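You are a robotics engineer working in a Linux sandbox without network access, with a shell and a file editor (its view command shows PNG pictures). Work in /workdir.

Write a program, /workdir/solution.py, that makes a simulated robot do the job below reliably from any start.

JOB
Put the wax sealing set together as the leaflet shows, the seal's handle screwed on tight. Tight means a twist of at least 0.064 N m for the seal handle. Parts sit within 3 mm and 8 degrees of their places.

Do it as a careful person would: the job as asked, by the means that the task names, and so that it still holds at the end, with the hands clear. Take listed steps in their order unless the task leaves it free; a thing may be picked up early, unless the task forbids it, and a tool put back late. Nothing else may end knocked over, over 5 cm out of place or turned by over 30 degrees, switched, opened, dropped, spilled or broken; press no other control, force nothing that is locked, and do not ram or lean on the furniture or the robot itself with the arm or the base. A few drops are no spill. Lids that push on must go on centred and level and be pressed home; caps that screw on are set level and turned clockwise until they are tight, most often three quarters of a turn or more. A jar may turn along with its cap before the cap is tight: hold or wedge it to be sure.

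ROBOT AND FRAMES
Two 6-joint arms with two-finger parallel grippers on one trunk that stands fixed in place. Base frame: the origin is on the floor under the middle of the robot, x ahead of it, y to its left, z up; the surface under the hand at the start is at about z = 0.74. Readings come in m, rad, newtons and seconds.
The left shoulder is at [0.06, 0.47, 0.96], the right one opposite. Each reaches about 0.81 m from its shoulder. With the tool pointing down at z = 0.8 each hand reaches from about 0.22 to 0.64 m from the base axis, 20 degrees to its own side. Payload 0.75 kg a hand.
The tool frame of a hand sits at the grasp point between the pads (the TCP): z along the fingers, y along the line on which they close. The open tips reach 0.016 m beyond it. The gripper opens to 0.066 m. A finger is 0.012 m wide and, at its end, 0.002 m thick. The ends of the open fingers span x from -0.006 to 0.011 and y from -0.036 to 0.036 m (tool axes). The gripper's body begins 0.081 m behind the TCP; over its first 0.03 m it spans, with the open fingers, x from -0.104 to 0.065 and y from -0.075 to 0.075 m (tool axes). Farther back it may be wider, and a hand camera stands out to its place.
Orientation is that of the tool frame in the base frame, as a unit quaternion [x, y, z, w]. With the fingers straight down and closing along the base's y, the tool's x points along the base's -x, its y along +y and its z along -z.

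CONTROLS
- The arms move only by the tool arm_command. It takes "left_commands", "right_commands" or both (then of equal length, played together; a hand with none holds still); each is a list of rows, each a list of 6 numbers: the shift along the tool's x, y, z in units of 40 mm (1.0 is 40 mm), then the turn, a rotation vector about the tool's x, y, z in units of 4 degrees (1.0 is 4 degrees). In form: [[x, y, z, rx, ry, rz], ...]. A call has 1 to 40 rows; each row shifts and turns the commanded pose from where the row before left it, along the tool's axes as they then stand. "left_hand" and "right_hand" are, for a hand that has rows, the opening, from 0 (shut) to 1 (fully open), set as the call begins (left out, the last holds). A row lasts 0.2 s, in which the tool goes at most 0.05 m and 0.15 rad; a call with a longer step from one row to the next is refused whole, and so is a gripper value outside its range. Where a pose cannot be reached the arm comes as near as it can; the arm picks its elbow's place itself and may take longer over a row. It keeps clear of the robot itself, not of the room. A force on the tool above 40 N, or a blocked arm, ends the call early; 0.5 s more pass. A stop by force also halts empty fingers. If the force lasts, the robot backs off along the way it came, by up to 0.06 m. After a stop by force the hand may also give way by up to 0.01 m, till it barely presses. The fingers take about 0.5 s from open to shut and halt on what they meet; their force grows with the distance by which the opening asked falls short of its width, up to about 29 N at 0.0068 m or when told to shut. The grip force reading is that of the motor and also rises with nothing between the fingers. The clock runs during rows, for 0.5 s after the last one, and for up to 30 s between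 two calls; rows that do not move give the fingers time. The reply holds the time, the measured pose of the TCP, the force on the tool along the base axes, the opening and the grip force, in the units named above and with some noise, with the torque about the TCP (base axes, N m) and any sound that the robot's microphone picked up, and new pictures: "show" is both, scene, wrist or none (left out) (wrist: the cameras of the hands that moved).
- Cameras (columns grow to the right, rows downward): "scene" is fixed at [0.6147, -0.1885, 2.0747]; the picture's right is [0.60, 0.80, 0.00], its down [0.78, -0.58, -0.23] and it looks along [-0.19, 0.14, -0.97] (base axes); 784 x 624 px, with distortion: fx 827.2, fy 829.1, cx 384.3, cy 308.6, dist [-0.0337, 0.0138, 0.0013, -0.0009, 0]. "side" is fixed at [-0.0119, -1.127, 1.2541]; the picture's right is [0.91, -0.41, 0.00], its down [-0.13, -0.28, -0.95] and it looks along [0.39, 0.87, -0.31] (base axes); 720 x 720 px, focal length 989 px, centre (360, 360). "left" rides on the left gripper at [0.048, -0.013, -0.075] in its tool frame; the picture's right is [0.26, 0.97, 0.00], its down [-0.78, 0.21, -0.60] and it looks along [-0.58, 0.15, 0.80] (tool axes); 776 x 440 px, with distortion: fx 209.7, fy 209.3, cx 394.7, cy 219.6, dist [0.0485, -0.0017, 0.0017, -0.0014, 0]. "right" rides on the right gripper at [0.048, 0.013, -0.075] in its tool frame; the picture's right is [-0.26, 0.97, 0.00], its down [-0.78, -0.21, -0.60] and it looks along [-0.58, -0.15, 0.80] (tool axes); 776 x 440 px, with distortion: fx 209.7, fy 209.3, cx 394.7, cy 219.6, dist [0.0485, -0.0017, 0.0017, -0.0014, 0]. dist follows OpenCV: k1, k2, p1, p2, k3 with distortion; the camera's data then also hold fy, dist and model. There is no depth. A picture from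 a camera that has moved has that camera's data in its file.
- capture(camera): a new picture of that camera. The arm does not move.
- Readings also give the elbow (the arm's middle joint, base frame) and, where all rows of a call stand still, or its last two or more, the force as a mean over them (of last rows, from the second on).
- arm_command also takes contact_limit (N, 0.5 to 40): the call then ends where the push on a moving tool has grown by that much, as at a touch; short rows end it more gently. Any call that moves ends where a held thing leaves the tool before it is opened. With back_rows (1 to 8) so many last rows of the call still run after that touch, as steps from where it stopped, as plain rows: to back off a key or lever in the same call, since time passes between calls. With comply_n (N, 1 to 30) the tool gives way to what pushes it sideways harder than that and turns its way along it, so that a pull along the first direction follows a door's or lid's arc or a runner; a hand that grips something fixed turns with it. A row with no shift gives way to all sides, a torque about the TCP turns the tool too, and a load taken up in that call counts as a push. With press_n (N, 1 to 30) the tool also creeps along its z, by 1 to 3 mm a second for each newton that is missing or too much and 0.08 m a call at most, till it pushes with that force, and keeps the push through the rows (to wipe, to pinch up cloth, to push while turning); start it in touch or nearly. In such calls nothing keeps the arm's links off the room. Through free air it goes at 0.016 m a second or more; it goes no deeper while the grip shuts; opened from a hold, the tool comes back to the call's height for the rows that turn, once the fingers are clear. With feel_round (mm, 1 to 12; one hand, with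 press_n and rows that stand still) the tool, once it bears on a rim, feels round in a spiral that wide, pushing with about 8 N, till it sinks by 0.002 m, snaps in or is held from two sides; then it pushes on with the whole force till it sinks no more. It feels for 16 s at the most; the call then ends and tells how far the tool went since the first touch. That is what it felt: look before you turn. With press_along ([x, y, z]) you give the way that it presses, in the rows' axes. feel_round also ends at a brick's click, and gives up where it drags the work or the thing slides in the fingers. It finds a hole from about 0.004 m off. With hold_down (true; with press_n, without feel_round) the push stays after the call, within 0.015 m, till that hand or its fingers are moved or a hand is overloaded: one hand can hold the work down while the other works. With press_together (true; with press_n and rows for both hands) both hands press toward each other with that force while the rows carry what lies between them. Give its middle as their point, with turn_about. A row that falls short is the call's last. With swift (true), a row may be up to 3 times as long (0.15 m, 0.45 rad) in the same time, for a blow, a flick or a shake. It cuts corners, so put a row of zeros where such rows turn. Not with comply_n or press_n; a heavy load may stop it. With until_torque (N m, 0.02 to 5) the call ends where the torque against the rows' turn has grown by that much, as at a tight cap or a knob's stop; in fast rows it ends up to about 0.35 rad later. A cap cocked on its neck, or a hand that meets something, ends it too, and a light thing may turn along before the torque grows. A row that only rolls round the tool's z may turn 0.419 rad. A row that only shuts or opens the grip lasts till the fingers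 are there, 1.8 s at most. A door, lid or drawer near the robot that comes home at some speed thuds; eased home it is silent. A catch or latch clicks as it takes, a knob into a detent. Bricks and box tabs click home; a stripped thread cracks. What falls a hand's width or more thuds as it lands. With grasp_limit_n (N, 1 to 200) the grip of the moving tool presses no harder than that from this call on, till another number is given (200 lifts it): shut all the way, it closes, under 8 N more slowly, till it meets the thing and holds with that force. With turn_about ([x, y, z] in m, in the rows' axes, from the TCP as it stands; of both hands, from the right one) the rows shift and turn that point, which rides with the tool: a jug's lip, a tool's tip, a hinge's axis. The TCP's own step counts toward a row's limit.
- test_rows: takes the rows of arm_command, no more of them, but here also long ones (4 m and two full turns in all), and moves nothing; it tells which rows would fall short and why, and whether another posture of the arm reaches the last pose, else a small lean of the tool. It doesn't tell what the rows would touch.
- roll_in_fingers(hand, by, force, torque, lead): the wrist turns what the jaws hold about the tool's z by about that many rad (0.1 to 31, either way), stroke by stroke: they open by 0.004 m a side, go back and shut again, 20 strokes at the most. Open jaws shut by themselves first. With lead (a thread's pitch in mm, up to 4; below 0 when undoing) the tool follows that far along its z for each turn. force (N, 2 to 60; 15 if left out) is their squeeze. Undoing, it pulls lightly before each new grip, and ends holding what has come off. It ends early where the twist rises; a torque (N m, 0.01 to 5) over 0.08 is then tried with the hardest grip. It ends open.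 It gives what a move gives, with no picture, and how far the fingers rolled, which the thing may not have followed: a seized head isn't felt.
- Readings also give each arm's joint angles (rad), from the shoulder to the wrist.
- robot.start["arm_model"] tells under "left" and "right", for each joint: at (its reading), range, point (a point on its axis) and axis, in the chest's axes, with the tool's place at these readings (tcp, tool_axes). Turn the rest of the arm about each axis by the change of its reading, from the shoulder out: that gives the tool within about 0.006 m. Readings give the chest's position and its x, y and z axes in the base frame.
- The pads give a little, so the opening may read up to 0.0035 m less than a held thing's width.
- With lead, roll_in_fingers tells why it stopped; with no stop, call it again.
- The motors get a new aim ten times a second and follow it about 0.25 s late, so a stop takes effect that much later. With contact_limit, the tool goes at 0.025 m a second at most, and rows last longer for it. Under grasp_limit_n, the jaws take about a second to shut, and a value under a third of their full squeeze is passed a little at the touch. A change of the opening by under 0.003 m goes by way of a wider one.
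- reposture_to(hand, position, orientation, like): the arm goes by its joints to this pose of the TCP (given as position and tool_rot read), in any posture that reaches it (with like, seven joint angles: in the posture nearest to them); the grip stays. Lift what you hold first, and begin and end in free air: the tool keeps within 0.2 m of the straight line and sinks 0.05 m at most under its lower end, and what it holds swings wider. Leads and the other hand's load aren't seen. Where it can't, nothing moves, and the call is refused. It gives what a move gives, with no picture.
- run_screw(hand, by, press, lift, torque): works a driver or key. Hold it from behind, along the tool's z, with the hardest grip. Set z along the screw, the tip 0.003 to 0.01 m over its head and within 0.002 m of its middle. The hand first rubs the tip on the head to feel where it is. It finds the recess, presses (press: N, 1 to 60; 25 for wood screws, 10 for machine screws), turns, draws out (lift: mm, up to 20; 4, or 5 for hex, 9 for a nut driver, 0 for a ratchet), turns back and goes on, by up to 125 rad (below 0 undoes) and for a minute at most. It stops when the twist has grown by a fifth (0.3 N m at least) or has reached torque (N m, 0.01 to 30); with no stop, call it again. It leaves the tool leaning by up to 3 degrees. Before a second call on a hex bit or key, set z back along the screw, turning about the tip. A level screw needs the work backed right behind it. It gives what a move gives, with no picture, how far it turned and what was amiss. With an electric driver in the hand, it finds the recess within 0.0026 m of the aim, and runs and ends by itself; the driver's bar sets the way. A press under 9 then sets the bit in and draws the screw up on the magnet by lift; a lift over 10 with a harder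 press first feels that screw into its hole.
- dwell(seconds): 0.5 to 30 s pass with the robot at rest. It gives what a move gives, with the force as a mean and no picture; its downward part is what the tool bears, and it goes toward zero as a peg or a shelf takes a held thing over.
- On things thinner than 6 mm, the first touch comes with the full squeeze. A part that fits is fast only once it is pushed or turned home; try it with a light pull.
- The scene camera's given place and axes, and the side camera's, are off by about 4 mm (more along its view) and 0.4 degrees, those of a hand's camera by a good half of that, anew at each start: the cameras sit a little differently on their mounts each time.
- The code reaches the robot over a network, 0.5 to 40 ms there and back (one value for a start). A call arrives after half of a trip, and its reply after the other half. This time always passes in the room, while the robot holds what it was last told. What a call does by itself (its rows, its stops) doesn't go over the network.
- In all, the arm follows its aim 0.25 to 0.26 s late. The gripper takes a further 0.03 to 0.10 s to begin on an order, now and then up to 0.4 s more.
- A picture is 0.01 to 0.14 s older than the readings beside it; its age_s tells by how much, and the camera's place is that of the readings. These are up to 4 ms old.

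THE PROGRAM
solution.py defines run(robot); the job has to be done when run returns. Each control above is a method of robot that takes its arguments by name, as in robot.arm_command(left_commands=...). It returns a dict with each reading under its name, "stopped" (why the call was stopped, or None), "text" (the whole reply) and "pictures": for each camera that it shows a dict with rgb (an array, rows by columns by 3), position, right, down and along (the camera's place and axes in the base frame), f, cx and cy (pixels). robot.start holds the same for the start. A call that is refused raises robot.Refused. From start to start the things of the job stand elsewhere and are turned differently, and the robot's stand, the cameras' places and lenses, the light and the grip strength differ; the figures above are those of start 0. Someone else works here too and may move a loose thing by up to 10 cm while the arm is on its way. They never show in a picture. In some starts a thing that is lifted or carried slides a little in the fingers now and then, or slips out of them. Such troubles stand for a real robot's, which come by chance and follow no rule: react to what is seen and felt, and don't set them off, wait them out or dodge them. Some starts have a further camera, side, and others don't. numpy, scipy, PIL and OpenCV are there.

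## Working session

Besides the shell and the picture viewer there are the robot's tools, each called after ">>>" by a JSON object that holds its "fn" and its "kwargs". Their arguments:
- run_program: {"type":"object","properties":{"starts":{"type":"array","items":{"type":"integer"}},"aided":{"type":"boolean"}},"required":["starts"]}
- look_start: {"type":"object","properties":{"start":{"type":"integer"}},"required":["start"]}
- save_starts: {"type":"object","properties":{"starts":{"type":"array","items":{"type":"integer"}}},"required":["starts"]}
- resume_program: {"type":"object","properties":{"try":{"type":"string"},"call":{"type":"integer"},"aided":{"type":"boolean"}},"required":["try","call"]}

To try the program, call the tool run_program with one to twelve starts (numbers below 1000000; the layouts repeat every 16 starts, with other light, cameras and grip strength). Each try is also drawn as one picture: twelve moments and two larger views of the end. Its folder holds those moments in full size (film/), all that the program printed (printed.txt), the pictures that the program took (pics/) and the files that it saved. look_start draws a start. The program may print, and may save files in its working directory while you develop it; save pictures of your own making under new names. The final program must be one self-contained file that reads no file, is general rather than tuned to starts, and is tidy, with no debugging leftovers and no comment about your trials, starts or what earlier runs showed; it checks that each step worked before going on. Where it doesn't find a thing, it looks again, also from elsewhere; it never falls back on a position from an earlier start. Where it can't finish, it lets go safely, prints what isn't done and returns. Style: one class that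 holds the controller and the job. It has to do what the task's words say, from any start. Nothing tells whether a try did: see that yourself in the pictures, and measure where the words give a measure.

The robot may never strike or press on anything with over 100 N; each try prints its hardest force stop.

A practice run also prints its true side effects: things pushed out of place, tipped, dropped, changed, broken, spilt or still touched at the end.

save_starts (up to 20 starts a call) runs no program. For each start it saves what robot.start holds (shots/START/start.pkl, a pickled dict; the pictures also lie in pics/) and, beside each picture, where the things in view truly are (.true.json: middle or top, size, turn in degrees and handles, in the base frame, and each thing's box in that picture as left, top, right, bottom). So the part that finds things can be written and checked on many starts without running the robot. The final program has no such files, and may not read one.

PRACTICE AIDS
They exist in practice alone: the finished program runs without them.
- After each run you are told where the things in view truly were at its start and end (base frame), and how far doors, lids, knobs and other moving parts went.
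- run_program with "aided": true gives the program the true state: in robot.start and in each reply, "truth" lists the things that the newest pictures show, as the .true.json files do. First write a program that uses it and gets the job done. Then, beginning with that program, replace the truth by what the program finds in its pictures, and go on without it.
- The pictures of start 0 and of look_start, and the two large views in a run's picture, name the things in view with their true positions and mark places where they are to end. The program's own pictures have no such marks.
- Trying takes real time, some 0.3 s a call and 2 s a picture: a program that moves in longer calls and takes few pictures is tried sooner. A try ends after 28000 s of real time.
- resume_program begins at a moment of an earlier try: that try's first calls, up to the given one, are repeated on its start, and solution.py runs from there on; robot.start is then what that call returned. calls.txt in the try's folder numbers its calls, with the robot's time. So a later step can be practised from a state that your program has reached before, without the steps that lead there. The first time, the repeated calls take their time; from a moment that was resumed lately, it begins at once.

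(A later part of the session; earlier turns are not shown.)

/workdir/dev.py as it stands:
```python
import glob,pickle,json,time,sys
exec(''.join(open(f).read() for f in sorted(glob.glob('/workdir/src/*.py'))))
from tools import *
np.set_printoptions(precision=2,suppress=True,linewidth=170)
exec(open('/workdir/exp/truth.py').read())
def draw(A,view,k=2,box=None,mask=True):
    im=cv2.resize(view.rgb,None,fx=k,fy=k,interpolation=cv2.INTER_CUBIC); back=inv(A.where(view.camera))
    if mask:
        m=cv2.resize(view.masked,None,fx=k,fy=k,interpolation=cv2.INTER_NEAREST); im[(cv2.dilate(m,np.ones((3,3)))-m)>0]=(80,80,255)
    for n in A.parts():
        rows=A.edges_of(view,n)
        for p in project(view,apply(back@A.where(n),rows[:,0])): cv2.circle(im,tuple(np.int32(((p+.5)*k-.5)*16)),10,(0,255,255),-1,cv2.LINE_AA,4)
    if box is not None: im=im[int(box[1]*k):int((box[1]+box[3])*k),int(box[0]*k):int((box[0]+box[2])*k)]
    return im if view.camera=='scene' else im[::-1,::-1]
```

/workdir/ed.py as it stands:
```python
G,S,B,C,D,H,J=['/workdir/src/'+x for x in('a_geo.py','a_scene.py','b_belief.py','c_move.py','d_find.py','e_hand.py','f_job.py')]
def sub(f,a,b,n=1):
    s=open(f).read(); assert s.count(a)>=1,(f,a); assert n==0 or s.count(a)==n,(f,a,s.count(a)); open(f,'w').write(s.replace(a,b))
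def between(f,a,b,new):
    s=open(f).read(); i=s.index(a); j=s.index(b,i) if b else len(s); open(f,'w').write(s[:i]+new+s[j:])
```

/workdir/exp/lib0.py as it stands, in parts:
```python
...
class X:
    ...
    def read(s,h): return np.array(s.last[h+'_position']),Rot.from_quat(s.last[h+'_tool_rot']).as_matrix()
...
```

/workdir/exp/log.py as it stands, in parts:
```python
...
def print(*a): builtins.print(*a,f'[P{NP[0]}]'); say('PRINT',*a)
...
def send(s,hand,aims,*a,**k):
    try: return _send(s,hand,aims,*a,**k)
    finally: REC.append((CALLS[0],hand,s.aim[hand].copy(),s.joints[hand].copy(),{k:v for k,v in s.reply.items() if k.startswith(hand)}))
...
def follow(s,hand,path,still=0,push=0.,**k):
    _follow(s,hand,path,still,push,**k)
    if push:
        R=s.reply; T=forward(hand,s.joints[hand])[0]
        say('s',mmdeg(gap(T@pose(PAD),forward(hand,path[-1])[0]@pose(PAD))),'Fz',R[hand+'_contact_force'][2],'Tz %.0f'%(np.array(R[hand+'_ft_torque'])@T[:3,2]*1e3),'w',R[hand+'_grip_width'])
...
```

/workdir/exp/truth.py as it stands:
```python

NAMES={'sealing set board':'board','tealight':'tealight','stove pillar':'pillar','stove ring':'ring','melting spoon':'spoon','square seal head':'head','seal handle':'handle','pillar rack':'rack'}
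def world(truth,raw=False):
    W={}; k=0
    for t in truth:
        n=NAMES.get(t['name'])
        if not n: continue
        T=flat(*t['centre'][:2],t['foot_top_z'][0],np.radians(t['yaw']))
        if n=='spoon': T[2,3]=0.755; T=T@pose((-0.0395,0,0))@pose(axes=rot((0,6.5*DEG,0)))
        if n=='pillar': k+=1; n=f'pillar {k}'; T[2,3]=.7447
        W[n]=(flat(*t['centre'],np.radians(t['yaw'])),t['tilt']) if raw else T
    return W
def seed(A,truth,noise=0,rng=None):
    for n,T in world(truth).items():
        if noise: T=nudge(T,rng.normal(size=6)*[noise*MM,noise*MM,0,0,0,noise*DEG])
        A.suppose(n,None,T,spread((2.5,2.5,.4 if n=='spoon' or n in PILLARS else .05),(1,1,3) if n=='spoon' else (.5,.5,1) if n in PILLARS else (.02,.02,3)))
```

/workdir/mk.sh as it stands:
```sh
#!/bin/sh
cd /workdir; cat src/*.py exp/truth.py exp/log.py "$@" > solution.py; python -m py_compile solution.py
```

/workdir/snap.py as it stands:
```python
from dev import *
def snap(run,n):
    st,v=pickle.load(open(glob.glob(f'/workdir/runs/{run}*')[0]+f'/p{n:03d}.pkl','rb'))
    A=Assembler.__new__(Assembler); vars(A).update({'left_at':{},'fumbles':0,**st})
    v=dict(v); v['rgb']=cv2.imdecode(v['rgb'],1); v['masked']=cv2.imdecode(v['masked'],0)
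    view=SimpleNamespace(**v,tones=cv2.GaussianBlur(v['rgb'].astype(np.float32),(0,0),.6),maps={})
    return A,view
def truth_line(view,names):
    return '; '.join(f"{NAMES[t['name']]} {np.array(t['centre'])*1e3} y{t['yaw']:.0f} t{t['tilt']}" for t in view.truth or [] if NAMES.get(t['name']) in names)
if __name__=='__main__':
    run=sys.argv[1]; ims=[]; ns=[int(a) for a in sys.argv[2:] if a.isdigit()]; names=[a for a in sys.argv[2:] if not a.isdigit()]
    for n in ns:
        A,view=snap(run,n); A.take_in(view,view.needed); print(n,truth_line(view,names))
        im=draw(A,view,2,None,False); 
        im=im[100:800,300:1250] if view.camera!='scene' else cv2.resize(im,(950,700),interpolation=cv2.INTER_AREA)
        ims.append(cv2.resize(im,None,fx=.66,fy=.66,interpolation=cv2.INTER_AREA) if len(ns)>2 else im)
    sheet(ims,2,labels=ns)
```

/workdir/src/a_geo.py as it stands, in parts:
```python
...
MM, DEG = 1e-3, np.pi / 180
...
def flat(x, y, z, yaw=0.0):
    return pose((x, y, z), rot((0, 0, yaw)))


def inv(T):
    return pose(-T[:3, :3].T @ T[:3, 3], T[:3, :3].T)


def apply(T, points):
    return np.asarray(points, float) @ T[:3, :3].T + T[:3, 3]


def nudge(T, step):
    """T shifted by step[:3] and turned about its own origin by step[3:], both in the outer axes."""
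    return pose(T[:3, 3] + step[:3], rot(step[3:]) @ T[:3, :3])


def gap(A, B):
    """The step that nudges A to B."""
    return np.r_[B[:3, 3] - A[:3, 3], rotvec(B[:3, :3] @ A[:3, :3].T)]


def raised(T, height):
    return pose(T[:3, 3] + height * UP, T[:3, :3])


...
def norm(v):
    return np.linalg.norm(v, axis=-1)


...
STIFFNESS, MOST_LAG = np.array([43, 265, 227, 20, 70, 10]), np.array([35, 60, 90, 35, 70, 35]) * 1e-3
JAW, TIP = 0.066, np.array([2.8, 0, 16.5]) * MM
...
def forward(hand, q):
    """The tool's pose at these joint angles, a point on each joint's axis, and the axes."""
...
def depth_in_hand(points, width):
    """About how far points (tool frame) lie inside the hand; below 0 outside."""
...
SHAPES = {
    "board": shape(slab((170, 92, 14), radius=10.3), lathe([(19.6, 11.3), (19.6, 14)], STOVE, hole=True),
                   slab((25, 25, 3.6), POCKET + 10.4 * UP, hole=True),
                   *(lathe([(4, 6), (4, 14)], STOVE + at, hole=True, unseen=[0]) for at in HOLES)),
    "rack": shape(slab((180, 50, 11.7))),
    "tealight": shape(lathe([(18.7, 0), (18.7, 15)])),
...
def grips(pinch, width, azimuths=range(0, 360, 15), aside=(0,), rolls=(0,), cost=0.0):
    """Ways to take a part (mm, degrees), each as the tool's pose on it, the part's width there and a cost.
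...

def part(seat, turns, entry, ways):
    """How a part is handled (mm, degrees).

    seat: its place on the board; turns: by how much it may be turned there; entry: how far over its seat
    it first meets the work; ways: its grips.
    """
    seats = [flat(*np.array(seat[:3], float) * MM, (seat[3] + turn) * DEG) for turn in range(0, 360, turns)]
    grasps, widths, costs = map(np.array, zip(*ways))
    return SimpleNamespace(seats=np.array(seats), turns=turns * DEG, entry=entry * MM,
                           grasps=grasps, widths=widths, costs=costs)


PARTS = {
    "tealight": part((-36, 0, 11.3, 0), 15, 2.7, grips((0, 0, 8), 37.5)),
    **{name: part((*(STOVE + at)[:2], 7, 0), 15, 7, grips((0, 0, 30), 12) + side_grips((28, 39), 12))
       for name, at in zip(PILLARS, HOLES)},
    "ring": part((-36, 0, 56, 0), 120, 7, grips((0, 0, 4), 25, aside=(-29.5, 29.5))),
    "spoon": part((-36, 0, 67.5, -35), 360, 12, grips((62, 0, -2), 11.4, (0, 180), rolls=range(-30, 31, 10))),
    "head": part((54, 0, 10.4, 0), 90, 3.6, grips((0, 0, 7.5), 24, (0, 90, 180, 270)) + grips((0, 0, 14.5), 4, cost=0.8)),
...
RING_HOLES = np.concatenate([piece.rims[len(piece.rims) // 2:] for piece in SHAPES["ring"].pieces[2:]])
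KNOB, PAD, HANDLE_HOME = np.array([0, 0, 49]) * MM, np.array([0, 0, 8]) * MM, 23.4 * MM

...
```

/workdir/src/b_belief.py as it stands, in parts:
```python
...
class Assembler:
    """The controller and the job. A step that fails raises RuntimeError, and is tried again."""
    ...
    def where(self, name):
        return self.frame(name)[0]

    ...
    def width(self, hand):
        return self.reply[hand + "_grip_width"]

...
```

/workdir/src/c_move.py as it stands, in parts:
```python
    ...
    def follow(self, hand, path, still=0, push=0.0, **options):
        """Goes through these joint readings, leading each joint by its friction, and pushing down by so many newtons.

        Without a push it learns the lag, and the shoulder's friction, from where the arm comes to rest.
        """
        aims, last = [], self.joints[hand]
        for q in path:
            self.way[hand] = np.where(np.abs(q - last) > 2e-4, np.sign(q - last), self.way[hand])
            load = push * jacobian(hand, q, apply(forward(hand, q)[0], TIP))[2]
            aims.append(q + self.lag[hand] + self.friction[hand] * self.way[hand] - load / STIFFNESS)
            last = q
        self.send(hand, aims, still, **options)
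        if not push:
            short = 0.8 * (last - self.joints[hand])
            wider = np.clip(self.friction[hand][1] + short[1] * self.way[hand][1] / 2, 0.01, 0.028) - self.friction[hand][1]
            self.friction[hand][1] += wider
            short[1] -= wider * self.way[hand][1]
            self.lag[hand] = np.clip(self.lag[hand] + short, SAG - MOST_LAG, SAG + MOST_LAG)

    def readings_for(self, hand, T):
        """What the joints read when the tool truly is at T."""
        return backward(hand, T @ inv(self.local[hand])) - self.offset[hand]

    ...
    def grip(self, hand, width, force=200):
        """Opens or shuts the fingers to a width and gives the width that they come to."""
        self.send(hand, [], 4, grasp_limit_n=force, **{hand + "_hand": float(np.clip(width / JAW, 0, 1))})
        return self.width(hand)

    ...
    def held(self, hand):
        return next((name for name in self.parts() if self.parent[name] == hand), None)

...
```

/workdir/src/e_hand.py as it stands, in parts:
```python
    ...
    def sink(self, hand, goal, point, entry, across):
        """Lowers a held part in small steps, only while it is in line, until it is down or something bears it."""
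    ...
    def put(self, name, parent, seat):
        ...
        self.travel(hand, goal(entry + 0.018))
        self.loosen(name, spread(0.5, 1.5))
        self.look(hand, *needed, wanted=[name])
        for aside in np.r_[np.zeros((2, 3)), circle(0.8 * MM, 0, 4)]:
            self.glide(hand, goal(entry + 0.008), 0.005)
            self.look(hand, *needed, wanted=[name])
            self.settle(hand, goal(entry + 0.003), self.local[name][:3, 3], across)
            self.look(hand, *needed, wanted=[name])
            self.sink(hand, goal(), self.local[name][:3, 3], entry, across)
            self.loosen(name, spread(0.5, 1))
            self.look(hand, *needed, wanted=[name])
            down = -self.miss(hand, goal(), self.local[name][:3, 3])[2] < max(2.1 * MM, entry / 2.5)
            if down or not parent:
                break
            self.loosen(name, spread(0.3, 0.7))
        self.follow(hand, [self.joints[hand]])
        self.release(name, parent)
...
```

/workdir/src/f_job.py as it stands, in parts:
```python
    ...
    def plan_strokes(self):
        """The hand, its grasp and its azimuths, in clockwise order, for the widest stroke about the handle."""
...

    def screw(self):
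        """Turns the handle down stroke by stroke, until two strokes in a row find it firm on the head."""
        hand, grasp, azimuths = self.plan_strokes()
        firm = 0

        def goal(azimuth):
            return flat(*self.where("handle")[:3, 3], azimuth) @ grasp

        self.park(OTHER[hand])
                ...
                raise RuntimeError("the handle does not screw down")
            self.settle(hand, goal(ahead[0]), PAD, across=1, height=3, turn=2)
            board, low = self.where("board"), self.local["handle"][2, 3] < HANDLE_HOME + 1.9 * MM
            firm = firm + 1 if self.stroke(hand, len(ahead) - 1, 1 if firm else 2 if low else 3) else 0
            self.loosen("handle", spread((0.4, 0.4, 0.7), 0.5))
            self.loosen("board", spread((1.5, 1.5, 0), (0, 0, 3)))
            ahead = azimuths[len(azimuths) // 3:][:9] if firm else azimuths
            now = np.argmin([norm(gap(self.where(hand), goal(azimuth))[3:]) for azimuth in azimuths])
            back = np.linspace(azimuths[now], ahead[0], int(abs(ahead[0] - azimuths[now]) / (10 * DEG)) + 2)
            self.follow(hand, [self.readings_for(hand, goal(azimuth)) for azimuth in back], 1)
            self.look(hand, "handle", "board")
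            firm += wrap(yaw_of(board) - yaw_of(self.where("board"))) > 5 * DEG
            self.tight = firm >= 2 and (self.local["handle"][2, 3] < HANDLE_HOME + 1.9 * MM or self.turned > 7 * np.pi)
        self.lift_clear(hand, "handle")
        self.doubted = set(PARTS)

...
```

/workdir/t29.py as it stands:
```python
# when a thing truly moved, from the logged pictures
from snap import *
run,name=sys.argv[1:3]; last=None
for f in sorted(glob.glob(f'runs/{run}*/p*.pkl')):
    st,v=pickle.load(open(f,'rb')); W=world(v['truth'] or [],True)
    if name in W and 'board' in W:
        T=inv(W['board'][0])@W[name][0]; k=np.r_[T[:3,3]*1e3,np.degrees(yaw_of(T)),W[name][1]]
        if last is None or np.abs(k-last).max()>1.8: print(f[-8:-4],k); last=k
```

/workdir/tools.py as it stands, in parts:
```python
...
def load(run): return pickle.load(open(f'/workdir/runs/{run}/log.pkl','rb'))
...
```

View /workdir/runs/025_start45/film.png

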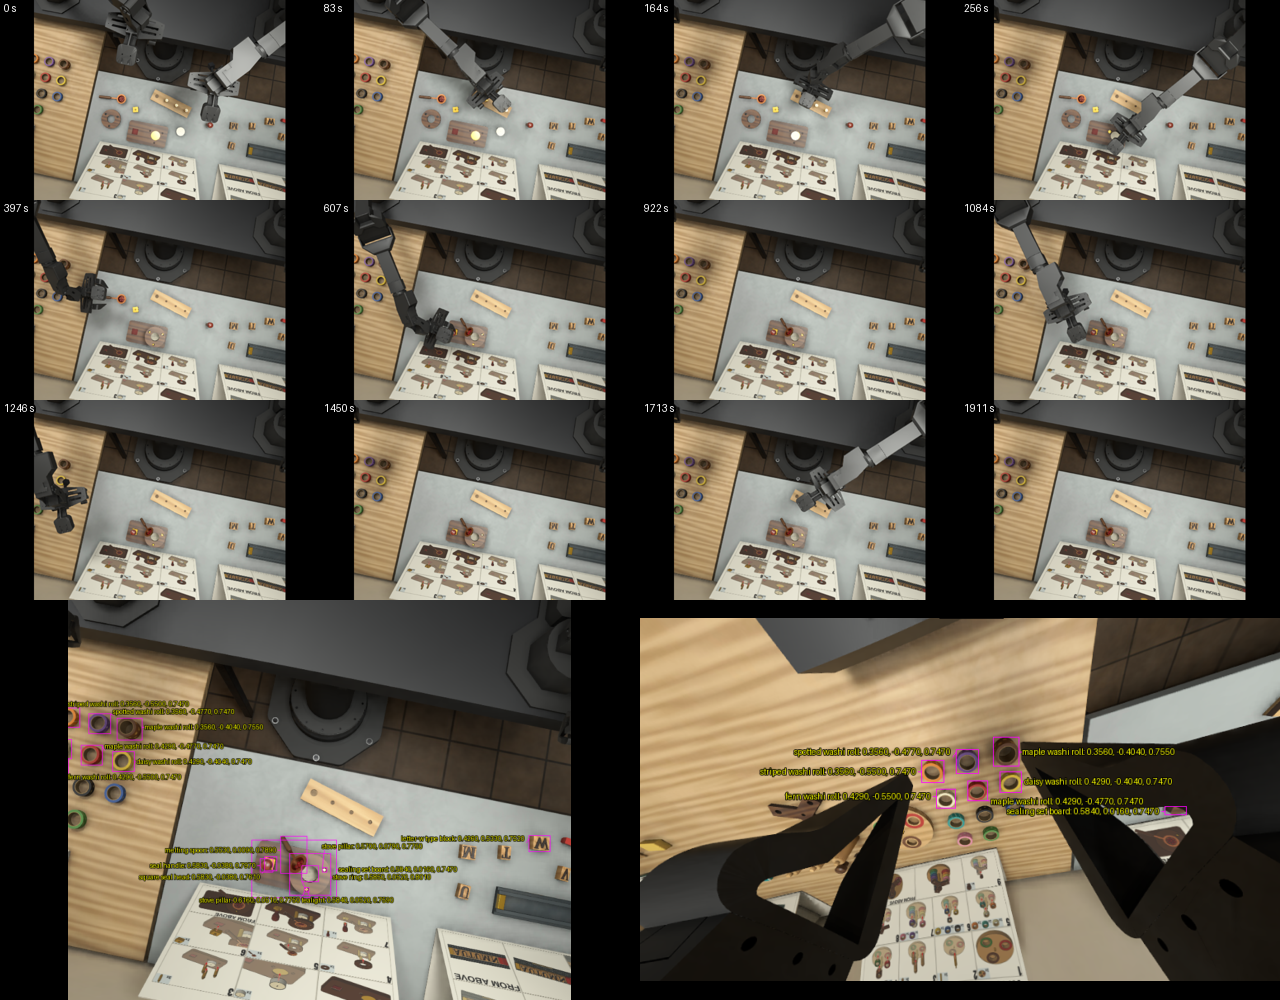

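```bash
cd /workdir; export OMP_NUM_THREADS=1 OPENBLAS_NUM_THREADS=1; cat > t31.py <<'E'
# the return swing through a lagging joint servo
from snap import *
for run,n in [('025_start45',88),('025_start44',None),('025_start46',None),('025_start39',None)]:
    import re
    s=open(f'runs/{run}/log.txt').read(); m=re.search(r'>screw  #(\d+)',s); n=int(re.findall(r'P(\d+) #(\d+)',s[m.end():])[1][0])
    A,view=snap(run,n); hand,grasp,az=A.plan_strokes(); at=A.where('handle')[:3,3]; sk=apply(A.where('spoon'),SHAPES['spoon'].skin)
    for step in (10,5):
        back=np.linspace(az[-1],az[0],int(abs(az[0]-az[-1])/(step*DEG))+2); Q=np.array([A.readings_for(hand,flat(*at,a)@grasp) for a in back])
        if step==10: print(run,hand,len(az),'q3',Q[:,2],'q4',Q[:,3],'q5',Q[:,4],'q2',Q[:,1],sep='\n  ') if run[-2:]=='45' else print(run)
        t=np.arange(0,len(Q)*.2+1,.01); U=np.array([np.interp(t,np.arange(len(Q))*.2,Q[:,j]) for j in range(6)]).T
        for tau in (.001,.1,.2):
            q=U[0].copy(); dev=[]; d=[]
            for u in U:
                q+=(u-q)*min(1,.01/tau); T=forward(hand,q+A.offset[hand])[0]@A.local[hand]; dev.append(apply(T,PAD)-at-KNOB); d.append(-depth_in_hand(apply(inv(T),sk),.04).max())
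            dev=np.array(dev)*1e3; print('  step',step,'tau',tau,'z',dev[:,2].min().round(1),dev[:,2].max().round(1),'side',norm(dev[:,:2]).max().round(1),'clear %.1f'%(min(d)*1e3))
E
python t31.py; python - <<'E'
import pickle,numpy as np
np.set_printoptions(precision=3,suppress=True,linewidth=170)
for c,h,aim,q,R in pickle.load(open('/workdir/runs/025_start45/log.pkl','rb')):
    if 378<=c<=392: print(c,q,(aim-q)*1e3,R[h+'_contact_force'])
E
```

```text
025_start45
  right
  17
  q3
  [0.75 0.9  1.   1.06 1.09 1.09 1.07 1.   0.91 0.76]
  q4
  [-0.6  -0.56 -0.48 -0.33 -0.1   0.19  0.43  0.58  0.67  0.7 ]
  q5
  [0.92 0.76 0.62 0.52 0.45 0.45 0.51 0.62 0.75 0.92]
  q2
  [1.07 1.   0.95 0.91 0.9  0.9  0.91 0.94 0.99 1.07]
  step 10 tau 0.001 z -0.8 0.0 side 0.6 clear 8.2
  step 10 tau 0.1 z -1.3 0.0 side 0.9 clear 7.6
  step 10 tau 0.2 z -3.1 0.0 side 2.0 clear 6.6
  step 5 tau 0.001 z -0.2 0.0 side 0.2 clear 8.4
  step 5 tau 0.1 z -0.4 0.0 side 0.3 clear 8.2
  step 5 tau 0.2 z -1.0 0.0 side 0.7 clear 7.8
025_start44
  step 10 tau 0.001 z -0.9 0.0 side 0.7 clear 8.3
  step 10 tau 0.1 z -1.4 0.0 side 1.0 clear 8.2
  step 10 tau 0.2 z -3.4 0.0 side 2.2 clear 8.2
  step 5 tau 0.001 z -0.3 0.0 side 0.2 clear 8.2
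  step 5 tau 0.1 z -0.4 0.0 side 0.4 clear 8.2
  step 5 tau 0.2 z -1.1 0.0 side 0.8 clear 8.2
025_start46
  step 10 tau 0.001 z -0.6 0.0 side 0.6 clear 8.7
  step 10 tau 0.1 z -1.0 0.0 side 0.7 clear 8.3
  step 10 tau 0.2 z -2.4 0.0 side 1.6 clear 7.5
  step 5 tau 0.001 z -0.2 0.0 side 0.2 clear 8.8
  step 5 tau 0.1 z -0.3 0.0 side 0.3 clear 8.7
  step 5 tau 0.2 z -0.7 0.0 side 0.5 clear 8.5
025_start39
  step 10 tau 0.001 z -0.4 0.0 side 0.7 clear 11.6
  step 10 tau 0.1 z -0.7 0.0 side 0.9 clear 11.3
  step 10 tau 0.2 z -1.6 0.0 side 1.6 clear 10.7
  step 5 tau 0.001 z -0.1 0.0 side 0.2 clear 11.7
  step 5 tau 0.1 z -0.2 0.0 side 0.3 clear 11.6
  step 5 tau 0.2 z -0.5 0.0 side 0.7 clear 11.4
378 [ 0.527  1.069  0.755  0.699  0.926 -1.156] [ -1.712  -1.283  10.625  -5.285 -15.279  -4.257] [-15.3, -9.4, 2.6]
379 [ 0.527  1.071  0.75   0.7    0.924 -1.151] [  1.316  -2.985  14.801  -4.725 -15.478  -5.908] [-16.5, -10.3, 1.8]
380 [ 0.528  1.07   0.754  0.7    0.915 -1.15 ] [ 0.408 -1.946 11.135 -5.435 -7.142 -7.39 ] [2.1, 0.2, 2.9]
381 [ 0.576  0.96   0.972  0.604  0.665 -0.907] [ -0.374  -7.346  31.403 -13.973 -10.146  -0.264] [14.3, 9.2, 5.9]
382 [ 0.628  0.903  1.089  0.382  0.484 -0.479] [  3.439  -2.238  20.275 -28.33   -2.223  22.201] [13.3, 8.7, 4.4]
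383 [ 0.694  0.896  1.099 -0.091  0.457  0.21 ] [  2.146  18.887  16.364 -11.683  -4.369   5.999] [-7.5, -7.9, 7.3]
384 [ 0.755  0.929  1.035 -0.444  0.577  0.758] [ 2.837 22.669  7.425 -0.33   2.083  2.66 ] [-8.1, -10.6, 7.3]
385 [ 0.804  1.017  0.855 -0.565  0.814  1.054] [ 5.789 23.579  9.314 -5.838 -0.574 19.49 ] [-10.6, -11.6, 8.7]
386 [ 0.82   1.068  0.753 -0.585  0.918  1.131] [  5.94   18.255  20.914  -8.611 -10.286  18.949] [-10.4, -13.7, 8.0]
387 [ 0.82   1.069  0.752 -0.586  0.916  1.119] [ 1.13  -3.143 14.818 -5.992 -9.937  6.567] [-0.7, -0.8, 2.7]
388 [ 0.82   1.069  0.752 -0.582  0.916  1.12 ] [ 1.075 -3.624 15.1   -9.428 -9.836  5.999] [-1.6, -1.3, 2.3]
389 [ 0.53   1.059  0.777  0.703  0.904 -1.147] [-5.029  6.701 -6.497 -4.648  3.599 -9.684] [-18.2, -9.4, 1.6]
391 [ 0.529  1.068  0.752  0.698  0.919 -1.15 ] [-4.207  1.751  6.111 -3.784 -6.586 -7.241] [-18.5, -9.9, 2.0]
392 [ 0.528  1.071  0.746  0.699  0.925 -1.149] [ -3.597  -0.941  12.016  -4.304 -12.144  -7.97 ] [-16.4, -9.8, 1.1]
```

```bash
cd /workdir && export OMP_NUM_THREADS=1 OPENBLAS_NUM_THREADS=1; python - <<'E'
from ed import *
sub(C,'''            aims.append(q + self.lag[hand] + self.friction[hand] * self.way[hand] - load / STIFFNESS)
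''','''            lead = self.lag[hand] + self.friction[hand] * self.way[hand] - load / STIFFNESS
            aims += [last + lead] * (len(path) > 1 and not aims) + [q + lead]
''')
sub(C,'''        Without a push it learns the lag, and the shoulder's friction, from where the arm comes to rest.
''','''        A first row takes up the friction. Without a push it learns the lag, and the shoulder's friction,
        from where the arm comes to rest.
''')
sub(J,'''            back = np.linspace(azimuths[now], ahead[0], int(abs(ahead[0] - azimuths[now]) / (10 * DEG)) + 2)
            self.follow(hand, [self.readings_for(hand, goal(azimuth)) for azimuth in back], 1)
''','''            shares = np.linspace(0, 1, int(abs(ahead[0] - azimuths[now]) / (6 * DEG)) + 3)[1:]
            back = [raised(goal(azimuths[now] + s * (ahead[0] - azimuths[now])), 0.03 * s * (1 - s)) for s in shares]
            self.follow(hand, [self.readings_for(hand, T) for T in back], 1)
''') if 'def screw' in open(J).read() else None
sub(G,"np.array([0, 0, 49]) * MM, np.array([0, 0, 8])","np.array([0, 0, 52]) * MM, np.array([0, 0, 8])")
E
grep -n "shares = np.linspace" src/*.py; for r in 025_start37 025_start43 024_start10 021_start0 021_start19; do echo == $r; grep -m1 -B7 "PRINT Step failed: [^D]" runs/$r/log.txt | cut -c1-150; done; echo; grep -A32 "^>fit spoon" runs/025_start41/log.txt | grep -E "fit|take|put|  P[0-9]|held" | cut -c1-150 | head -30; python t29.py 025_start41 ring;  python t29.py 025_start41 spoon
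```

```text
src/f_job.py:67:            shares = np.linspace(0, 1, int(abs(ahead[0] - azimuths[now]) / (6 * DEG)) + 3)[1:]
== 025_start37
  P59 #242 spo/388:82+82 boa/175:99 rac/82:95 rin/79:90 han/57:96
     spoon on board [-35.7   0.4  67.6] ax[ 0.7 -0.8] yaw-35.0 
>fit head  #242 t368/655
 plan head cost=0.3149 hand=right grasp=[ 0.   2.8 24. ]/-90/180 width=0.024 end=0 turn=[0. 0. 0.]/0/0
 >take head cost=0.3149 hand=right grasp=[ 0.   2.8 24. ]/-90/180 width=0.024 end=0 turn=[0. 0. 0.]/0/0  #242 t368/655
  >travel right [ 541.6 -282.8  807.1]/-52/180 0.066  #242 t368/655
  P60 #246 boa/168:84 rin/101:90 spo/91:66 hea/86:0 hea/86:0+13+0+41 rac/78:87 tea/28:85 pil3/25:76 pil1/23:74
PRINT Step failed: not where it should be: head
== 025_start43
>fit head  #311 t432/750
 plan head cost=2.73 hand=right grasp=[ 6.9  1.9 31.5]/15/145 width=0.004 end=1 turn=[0. 0. 0.]/0/0
 >plan_stopover head [ 409.9 -256.3  740. ]/80/0  #311 t432/750
 <plan_stopover cost=0.5602 hand=right grasp=[-0.  -2.8 24. ]/90/180 width=0.024 end=1 turn=[0. 0. 0.]/0/0 place=[375. -75. 740.]/121/0
 >take head cost=0.5602 hand=right grasp=[-0.  -2.8 24. ]/90/180 width=0.024 end=1 turn=[0. 0. 0.]/0/0 place=[375. -75. 740.]/121/0  #311 t432/752
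  >travel right [ 412.6 -256.9  807.1]/170/180 0.066  #311 t432/752
  P60 #315 hea/85:4 hea/85:6+20+11+20 boa/29:100
PRINT Step failed: not where it should be: head
== 024_start10
     pillar 1 on board [-36.1  30.6   7.3] ax[0.2 0. ] yaw-74.8 
>fit head  #264 t430/574
 plan head cost=0.2252 hand=left grasp=[-0.  -1.4 24.5]/90/175 width=0.024 end=3 turn=[0. 0. 0.]/0/0
 >take head cost=0.2252 hand=left grasp=[-0.  -1.4 24.5]/90/175 width=0.024 end=3 turn=[0. 0. 0.]/0/0  #264 t430/574
  >travel right [ 262.8 -460.1  986.5]/178/180 None  #264 t430/574
  >travel left [371.7 282.9 807.3]/154/175 0.066  #267 t442/582
  P54 #269 hea/90:8 hea/90:8+14+1+10 tea/66:121
PRINT Step failed: not where it should be: head
== 021_start0
 <take True
 plan pillar 1 cost=0.2739 hand=left grasp=[ 3.   1.1 47.3]/15/156 width=0.011 end=13
 >put pillar 1 board [-36.  31.   7.]/-165/0  #122 t206/361
  >travel left [541.   45.5 819.5]/131/156  #122 t206/361
   STOPPED stopped in row 3 (left hand): the held thing left the tool; the commanded pose is now the measured one
   TEXT stopped in row 3 (left hand): the held thing left the tool; the commanded pose is now the measured one
   >anchor left  #124 t209/364
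PRINT Step failed: stopped in row 3 (left hand): the held thing left the tool; the commanded pose is now the measured one
== 021_start19
 <take True
 plan pillar 3 cost=0.1345 hand=left grasp=[ 0.7  0.8 47.9]/45/165 width=0.0114 end=12
 >put pillar 3 board [ -9.2 -15.5   7. ]/180/0  #145 t203/399
  >travel left [463.6   1.1 819.9]/134/165  #145 t203/399
   STOPPED stopped in row 1 (left hand): the held thing left the tool; the commanded pose is now the measured one
   TEXT stopped in row 1 (left hand): the held thing left the tool; the commanded pose is now the measured one
   >anchor left  #147 t206/403
PRINT Step failed: stopped in row 1 (left hand): the held thing left the tool; the commanded pose is now the measured one

>fit spoon  #204 t308/592
 >take spoon cost=0.952 hand=right grasp=[59.2  0.  14.5]/-0/180 width=0.0114 end=0 turn=[0. 0. 0.]/0/0 place=[420. -90. 755.]/119/7  #204 t308/597
  P51 #208 spo/228:96 rac/134:100 boa/118:86 han/117:86 rin/94:91 tea/29:108 pil1/24:62 hea/22:91
  P52 #210 spo/228:93 rac/134:100 boa/79:90 han/52:90
  P53 #212 spo/405:84 rac/134:99 boa/73:93 rin/57:54 han/52:87
  P54 #217 spo/254:91 rac/71:100 hea/49:96 boa/32:94
    held spoon [-60.6  -0.3  14.9] ax[0.3 0.8] yaw0.3 on board [-147.5  157.1   39. ] ax[-7.  1.] yaw169.7 w 0.0106
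 <take True
 >put spoon None [420. -90. 755.]/119/7  #217 t328/620
  P55 #221 spo/256:88+86 han/150:95 boa/45:82
    held spoon [-60.6  -0.3  14.9] ax[-0.   0.5] yaw0.2 on board [-188.6  139.6   35.8] ax[5.8 2.8] yaw22.4 w 0.0106
  P56 #223 spo/256:88+87 han/135:90 boa/47:77
    held spoon [-60.6  -0.2  14.8] ax[-0.   0.5] yaw0.2 on board [-190.5  141.7   24.3] ax[5.7 2.9] yaw22.6 w 0.0106
  P57 #225 spo/256:87+86 han/126:94 boa/30:73
    held spoon [-60.5  -0.2  14.9] ax[-0.   0.5] yaw0.2 on board [-192.1  143.3   18.1] ax[6.2 2.5] yaw22.7 w 0.0106
>fit spoon  #234 t349/653
 >take spoon cost=0.4668 hand=left grasp=[60.6  2.9 14.8]/-0/169 width=0.0114 end=0 turn=[0. 0. 0.]/0/0  #234 t349/653
  P60 #241 spo/230:93 boa/138:86 rin/133:95 hea/88:98 han/58:100 rac/51:94 pil1/48:96 tea/36:115 pil2/25:84
  P61 #243 spo/373:90 boa/121:83 rin/89:96 rac/57:93 pil1/47:85 han/47:96 tea/38:82 pil2/28:100 hea/26:100
  P62 #245 spo/405:90 boa/112:88 rin/59:100 rac/54:91 pil1/37:97 tea/31:85 pil2/31:97 hea/21:95
  P63 #250 spo/229:91 boa/117:90 rin/79:94 rac/62:92 pil1/45:98 tea/37:98 pil2/30:100 han/22:100
    held spoon [-59.7  -0.6  20.3] ax[-3.6  9.9] yaw0.5 on board [-184.2  139.    17.9] ax[4.9 4.4] yaw22.3 w 0.0109
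 <take True
 >put spoon board [-36.    0.   67.5]/-35/0  #250 t381/688
  P64 #254 spo/229:90+89 boa/162:99 rac/104:100 rin/29:90 pil3/28:68
    held spoon [-59.8  -0.5  20.4] ax[-3.4 10.6] yaw0.4 on board [-36.5   0.1  99.3] ax[ 0.1 -0.7] yaw-34.9 w 0.0109
  P65 #256 spo/231:89+85 boa/141:99 rac/96:100 rin/21:90
    held spoon [-59.8  -0.5  20.4] ax[-3.5 10.7] yaw0.3 on board [-35.4   0.5  87.1] ax[-0.  -0.3] yaw-35.0 w 0.0109
  P66 #261 spo/231:82+78 boa/139:99 rac/93:100 hea/23:91
    held spoon [-59.8  -0.4  20.4] ax[-3.5 10.7] yaw0.3 on board [-35.5   0.5  83.6] ax[-0.   0.2] yaw-35.0 w 0.0109
p001 [-184.87  -17.77   -2.   -108.      0.  ]
p045 [-187.54  -14.48    5.   -105.      1.  ]
p046 [ -37.32   -1.11   80.   -119.      0.  ]
p047 [ -37.32   -1.11   73.   -119.      0.  ]
p048 [ -37.22   -0.11   65.   -119.      0.  ]
p049 [ -36.22   -0.22   55.   -119.      0.  ]
p067 [ -35.23   -0.32   57.   -120.      4.  ]
p068 [ -33.24   -0.53   59.   -120.      7.  ]
p073 [ -31.14    0.26   71.   -120.      7.  ]
p074 [ -36.22   -0.22   80.   -120.      0.  ]
p075 [ -37.22   -0.11   70.   -120.      0.  ]
p076 [ -36.22   -0.22   63.   -120.      1.  ]
p077 [ -36.33   -1.21   55.   -120.      1.  ]
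p001 [-190.81  164.85    1.    170.      7.  ]
p054 [-187.04  162.44   24.    170.      7.  ]
p055 [-153.75  153.91   21.     23.      6.  ]
p056 [-155.53  156.11   10.     23.      6.  ]
p057 [-157.42  157.32    3.     23.      7.  ]
p058 [-154.64  155.01    0.     23.      6.  ]
p063 [-149.78  153.5     4.     23.      6.  ]
p064 [ -3.4  -22.77  89.   -34.     0.  ]
p065 [ -2.3  -21.88  77.   -34.     1.  ]
p066 [ -2.3  -21.88  74.   -34.     1.  ]
p067 [ -3.5  -23.76  57.   -35.     4.  ]
p068 [ -1.51 -23.97  57.   -36.     7.  ]
p073 [  3.56 -23.5   69.   -37.     7.  ]
p074 [ -1.51 -23.97  84.   -37.     0.  ]
p075 [ -2.51 -23.87  73.   -37.     0.  ]
p076 [ -2.51 -23.87  67.   -37.     0.  ]
p077 [ -2.61 -24.86  58.   -37.     1.  ]
p078 [ -6.38 -22.46  58.   -35.     0.  ]
p082 [ -5.28 -21.57  77.   -34.     0.  ]
p083 [ -3.61 -24.76  94.   -35.     1.  ]
p084 [ -4.5  -23.66  81.   -35.     1.  ]
p085 [ -3.29 -21.77  68.   -35.     2.  ]
p086 [ -3.5  -23.76  66.   -35.     1.  ]
p087 [ -4.5  -23.66  77.   -35.     1.  ]
p088 [ -3.4  -22.77  72.   -34.     1.  ]
p089 [ -4.39 -22.66  58.   -35.     0.  ]
```

```bash
cd /workdir && export OMP_NUM_THREADS=1 OPENBLAS_NUM_THREADS=1; awk '/P66 /,/P69 /' runs/025_start41/log.txt | cut -c1-150; echo; for f in runs/025_*/log.txt; do echo -n "${f:14:2} "; awk '/>put spoon board/{p=1} p&&/>sink/{s=1;n=0} s&&/ c \[/{n++} s&&/held spoon/{sub(/.*on board/,""); print n,$0; exit}' $f; done; awk '/>put spoon board/,/>fit head/' runs/025_start46/log.txt | grep -E "spoon|sink" | cut -c1-150;  python t29.py 025_start46 spoon | tail -5
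```

```text
  P66 #261 spo/231:82+78 boa/139:99 rac/93:100 hea/23:91
    held spoon [-59.8  -0.4  20.4] ax[-3.5 10.7] yaw0.3 on board [-35.5   0.5  83.6] ax[-0.   0.2] yaw-35.0 w 0.0109
  >sink left [568.9 135.3 824.1]/61/169 [-59.8  -0.4  20.4] 0.012 0.6  #261 t394/710
   c [ 0.4 -0.3 -2.1] went [ 0.2 -0.6 -1.7] F [ 18.4 -11.3  -1.6]
   c [ 0.2  0.1 -2.2] went [ 0.4 -0.3 -0.4] F [15.7 -9.8 -1.6]
   c [-0.1  0.3 -2.2] went [-0.2  0.9 -2.9] F [ 16.7 -11.   -3. ]
   c [ 0.  -0.3 -2.2] went [-0.5  0.  -3.4] F [-8.8  6.   1.8]
   c [ 0.4 -0.3 -2.2] went [ 0.8 -1.3 -3. ] F [-13.5   9.2   1.4]
   c [-0.2  0.6 -2.2] went [ 0.2  0.1 -0.6] F [ 1.3 -0.5  3.3]
   c [-0.3  0.5 -2.2] went [-0.6  0.9 -3.4] F [-14.2   8.6   0.2]
   c [ 0.1 -0.1 -2.2] went [ 1.1 -0.9 -0.8] F [-14.5  10.3   2.3]
   c [-0.7  0.5 -2.2] went [ 0.9  0.6 -2. ] F [ 7.9 -5.3  5.7]
  P67 #271 spo/179:58 spo/179:57+88(4mmW) boa/123:94 rac/123:100 rin/27:22 hea/23:91
    held spoon [-60.7  -0.   16.6] ax[ 0.7 10.4] yaw0.0 on board [-36.4  -0.6  69.6] ax[ 3.9 -2.1] yaw-35.5 w 0.0109
  >grip left 0.025  #272 t403/724
  <grip 0.0245
  P68 #275 spo/189:71 spo/189:67+67(3mm) boa/145:99 rac/81:100 rin/83:29 hea/43:74
     spoon on board [-36.2  -0.3  70.2] ax[ 5.1 -4. ] yaw-35.7 
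doubted ['ring']
>inspect  #275 t406/728
 >travel left [541.7 113.5 879. ]/143/170 0.066  #275 t406/728
 P69 #277 spo/206:87(4mm) rin/181:59 rin/181:66+71(2mmW) boa/170:40 boa/170:40+94(4mmW) han/82:98 hea/64:88

36 14  [-36.2  -1.1  71.4] ax[ 3.8 -0.1] yaw-34.7 w 0.0103
37 13  [-35.6   0.   67.9] ax[ 1.2 -2.5] yaw-35.0 w 0.0104
38 12  [-35.7  -0.7  70.7] ax[ 3.9 -3.7] yaw-34.8 w 0.0104
39 7  [-35.6   0.4  66.8] ax[ 0.2 -2.1] yaw-35.0 w 0.0106
40 11  [-35.4  -1.1  67.1] ax[-0.  -1.3] yaw-35.1 w 0.0106
41 9  [-36.4  -0.6  69.6] ax[ 3.9 -2.1] yaw-35.5 w 0.0109
42 15  [-34.7  -0.4  68.3] ax[ 1.1 -0.6] yaw-35.9 w 0.0108
43 14  [-35.9  -1.3  67.9] ax[ 1.8 -0.5] yaw-35.4 w 0.0107
44 7  [-36.5   1.3  68.3] ax[0.3 0.1] yaw-35.2 w 0.0103
45 6  [-36.1   0.5  68.5] ax[-0.3 -0.7] yaw-35.1 w 0.0105
46 11  [-37.    2.2  68.9] ax[ 0.6 -0.4] yaw-35.2 w 0.0109
47 11  [-37.2   0.3  67.5] ax[ 1.  -0.5] yaw-35.3 w 0.0105
 >put spoon board [-36.    0.   67.5]/-35/0  #223 t329/611
    held spoon [-55.2  -0.3  36.6] ax[-19.7  -0.9] yaw0.1 on board [-37.6   0.1 101.7] ax[ 0.1 -0.6] yaw-34.4 w 0.0109
    held spoon [-55.2  -0.4  36.6] ax[-19.7  -0.8] yaw0.1 on board [-36.4  -0.3  86.9] ax[-0.2  0.1] yaw-34.7 w 0.0109
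    held spoon [-55.3  -0.3  36.6] ax[-19.7  -0.9] yaw0.1 on board [-35.3   0.3  81.3] ax[-0.2  0.3] yaw-35.1 w 0.0109
  >sink right [527.2 -21.6 822.9]/-128/160 [-55.3  -0.3  36.6] 0.012 0.6  #235 t343/635
    held spoon [-55.5  -0.3  36.3] ax[-19.1  -1. ] yaw0.1 on board [-37.    2.2  68.9] ax[ 0.6 -0.4] yaw-35.2 w 0.0109
     spoon on board [-36.6   1.3  68. ] ax[0.1 0.4] yaw-34.8 
p056 [ -4.45 -22.36  76.   -34.     1.  ]
p057 [ -3.45 -22.3   71.   -35.     1.  ]
p058 [ -5.59 -20.44  58.   -35.     1.  ]
p080 [ -4.52 -21.37  58.   -37.     4.  ]
p081 [ -4.45 -22.36  58.   -37.     0.  ]
```

```bash
cd /workdir && export OMP_NUM_THREADS=1 OPENBLAS_NUM_THREADS=1; python - <<'E'
from ed import *
sub(G,"def part(seat, turns, entry, ways):","def part(seat, turns, entry, ways, short=0.0):")
sub(G,"it first meets the work; ways: its grips.","it first meets the work; ways: its grips; short: how far over its seat it is let go.")
sub(G,"turns=turns * DEG, entry=entry * MM,\n","turns=turns * DEG, entry=entry * MM, short=short * MM,\n")
sub(G,"rolls=range(-30, 31, 10))),","rolls=range(-30, 31, 10)), 2.5),")
sub(H,"self.sink(hand, goal(), self.local","self.sink(hand, goal(PARTS[name].short), self.local")
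E
cat > exp/drop2.py <<'E'


# ---- practice: let each of these parts fall once somewhere on its way
_travel=Assembler.travel; DROPPED=set(); RNG=np.random.default_rng(int(time.time()*1e3)%100000)
ONLY=('tealight','ring','spoon','head','handle'); CAP=2200
def travel(s,hand,goal,width=None):
    n=s.held(hand)
    if n and n.startswith(ONLY) and n not in DROPPED:
        DROPPED.add(n); T=s.where(hand); far=RNG.choice([0,.1,.4,.7])
        U=raised(nudge(T,gap(T,goal)*far),0); U[2,3]=max(T[2,3]+.02,U[2,3]+far*.05)
        _travel(s,hand,U)
        s.send(hand,[s.readings_for(hand,nudge(s.where(hand),np.r_[RNG.normal(size=2)*.01,.02,0,0,0]))],**{hand+'_hand':min(1,(s.width(hand)+.004)/JAW)})
        s.grip(hand,0)
        raise RuntimeError(f'DROP {n} {far}')
    return _travel(s,hand,goal,width)
Assembler.travel=travel
E
./mk.sh exp/drop2.py
```

```text
(no output)
```

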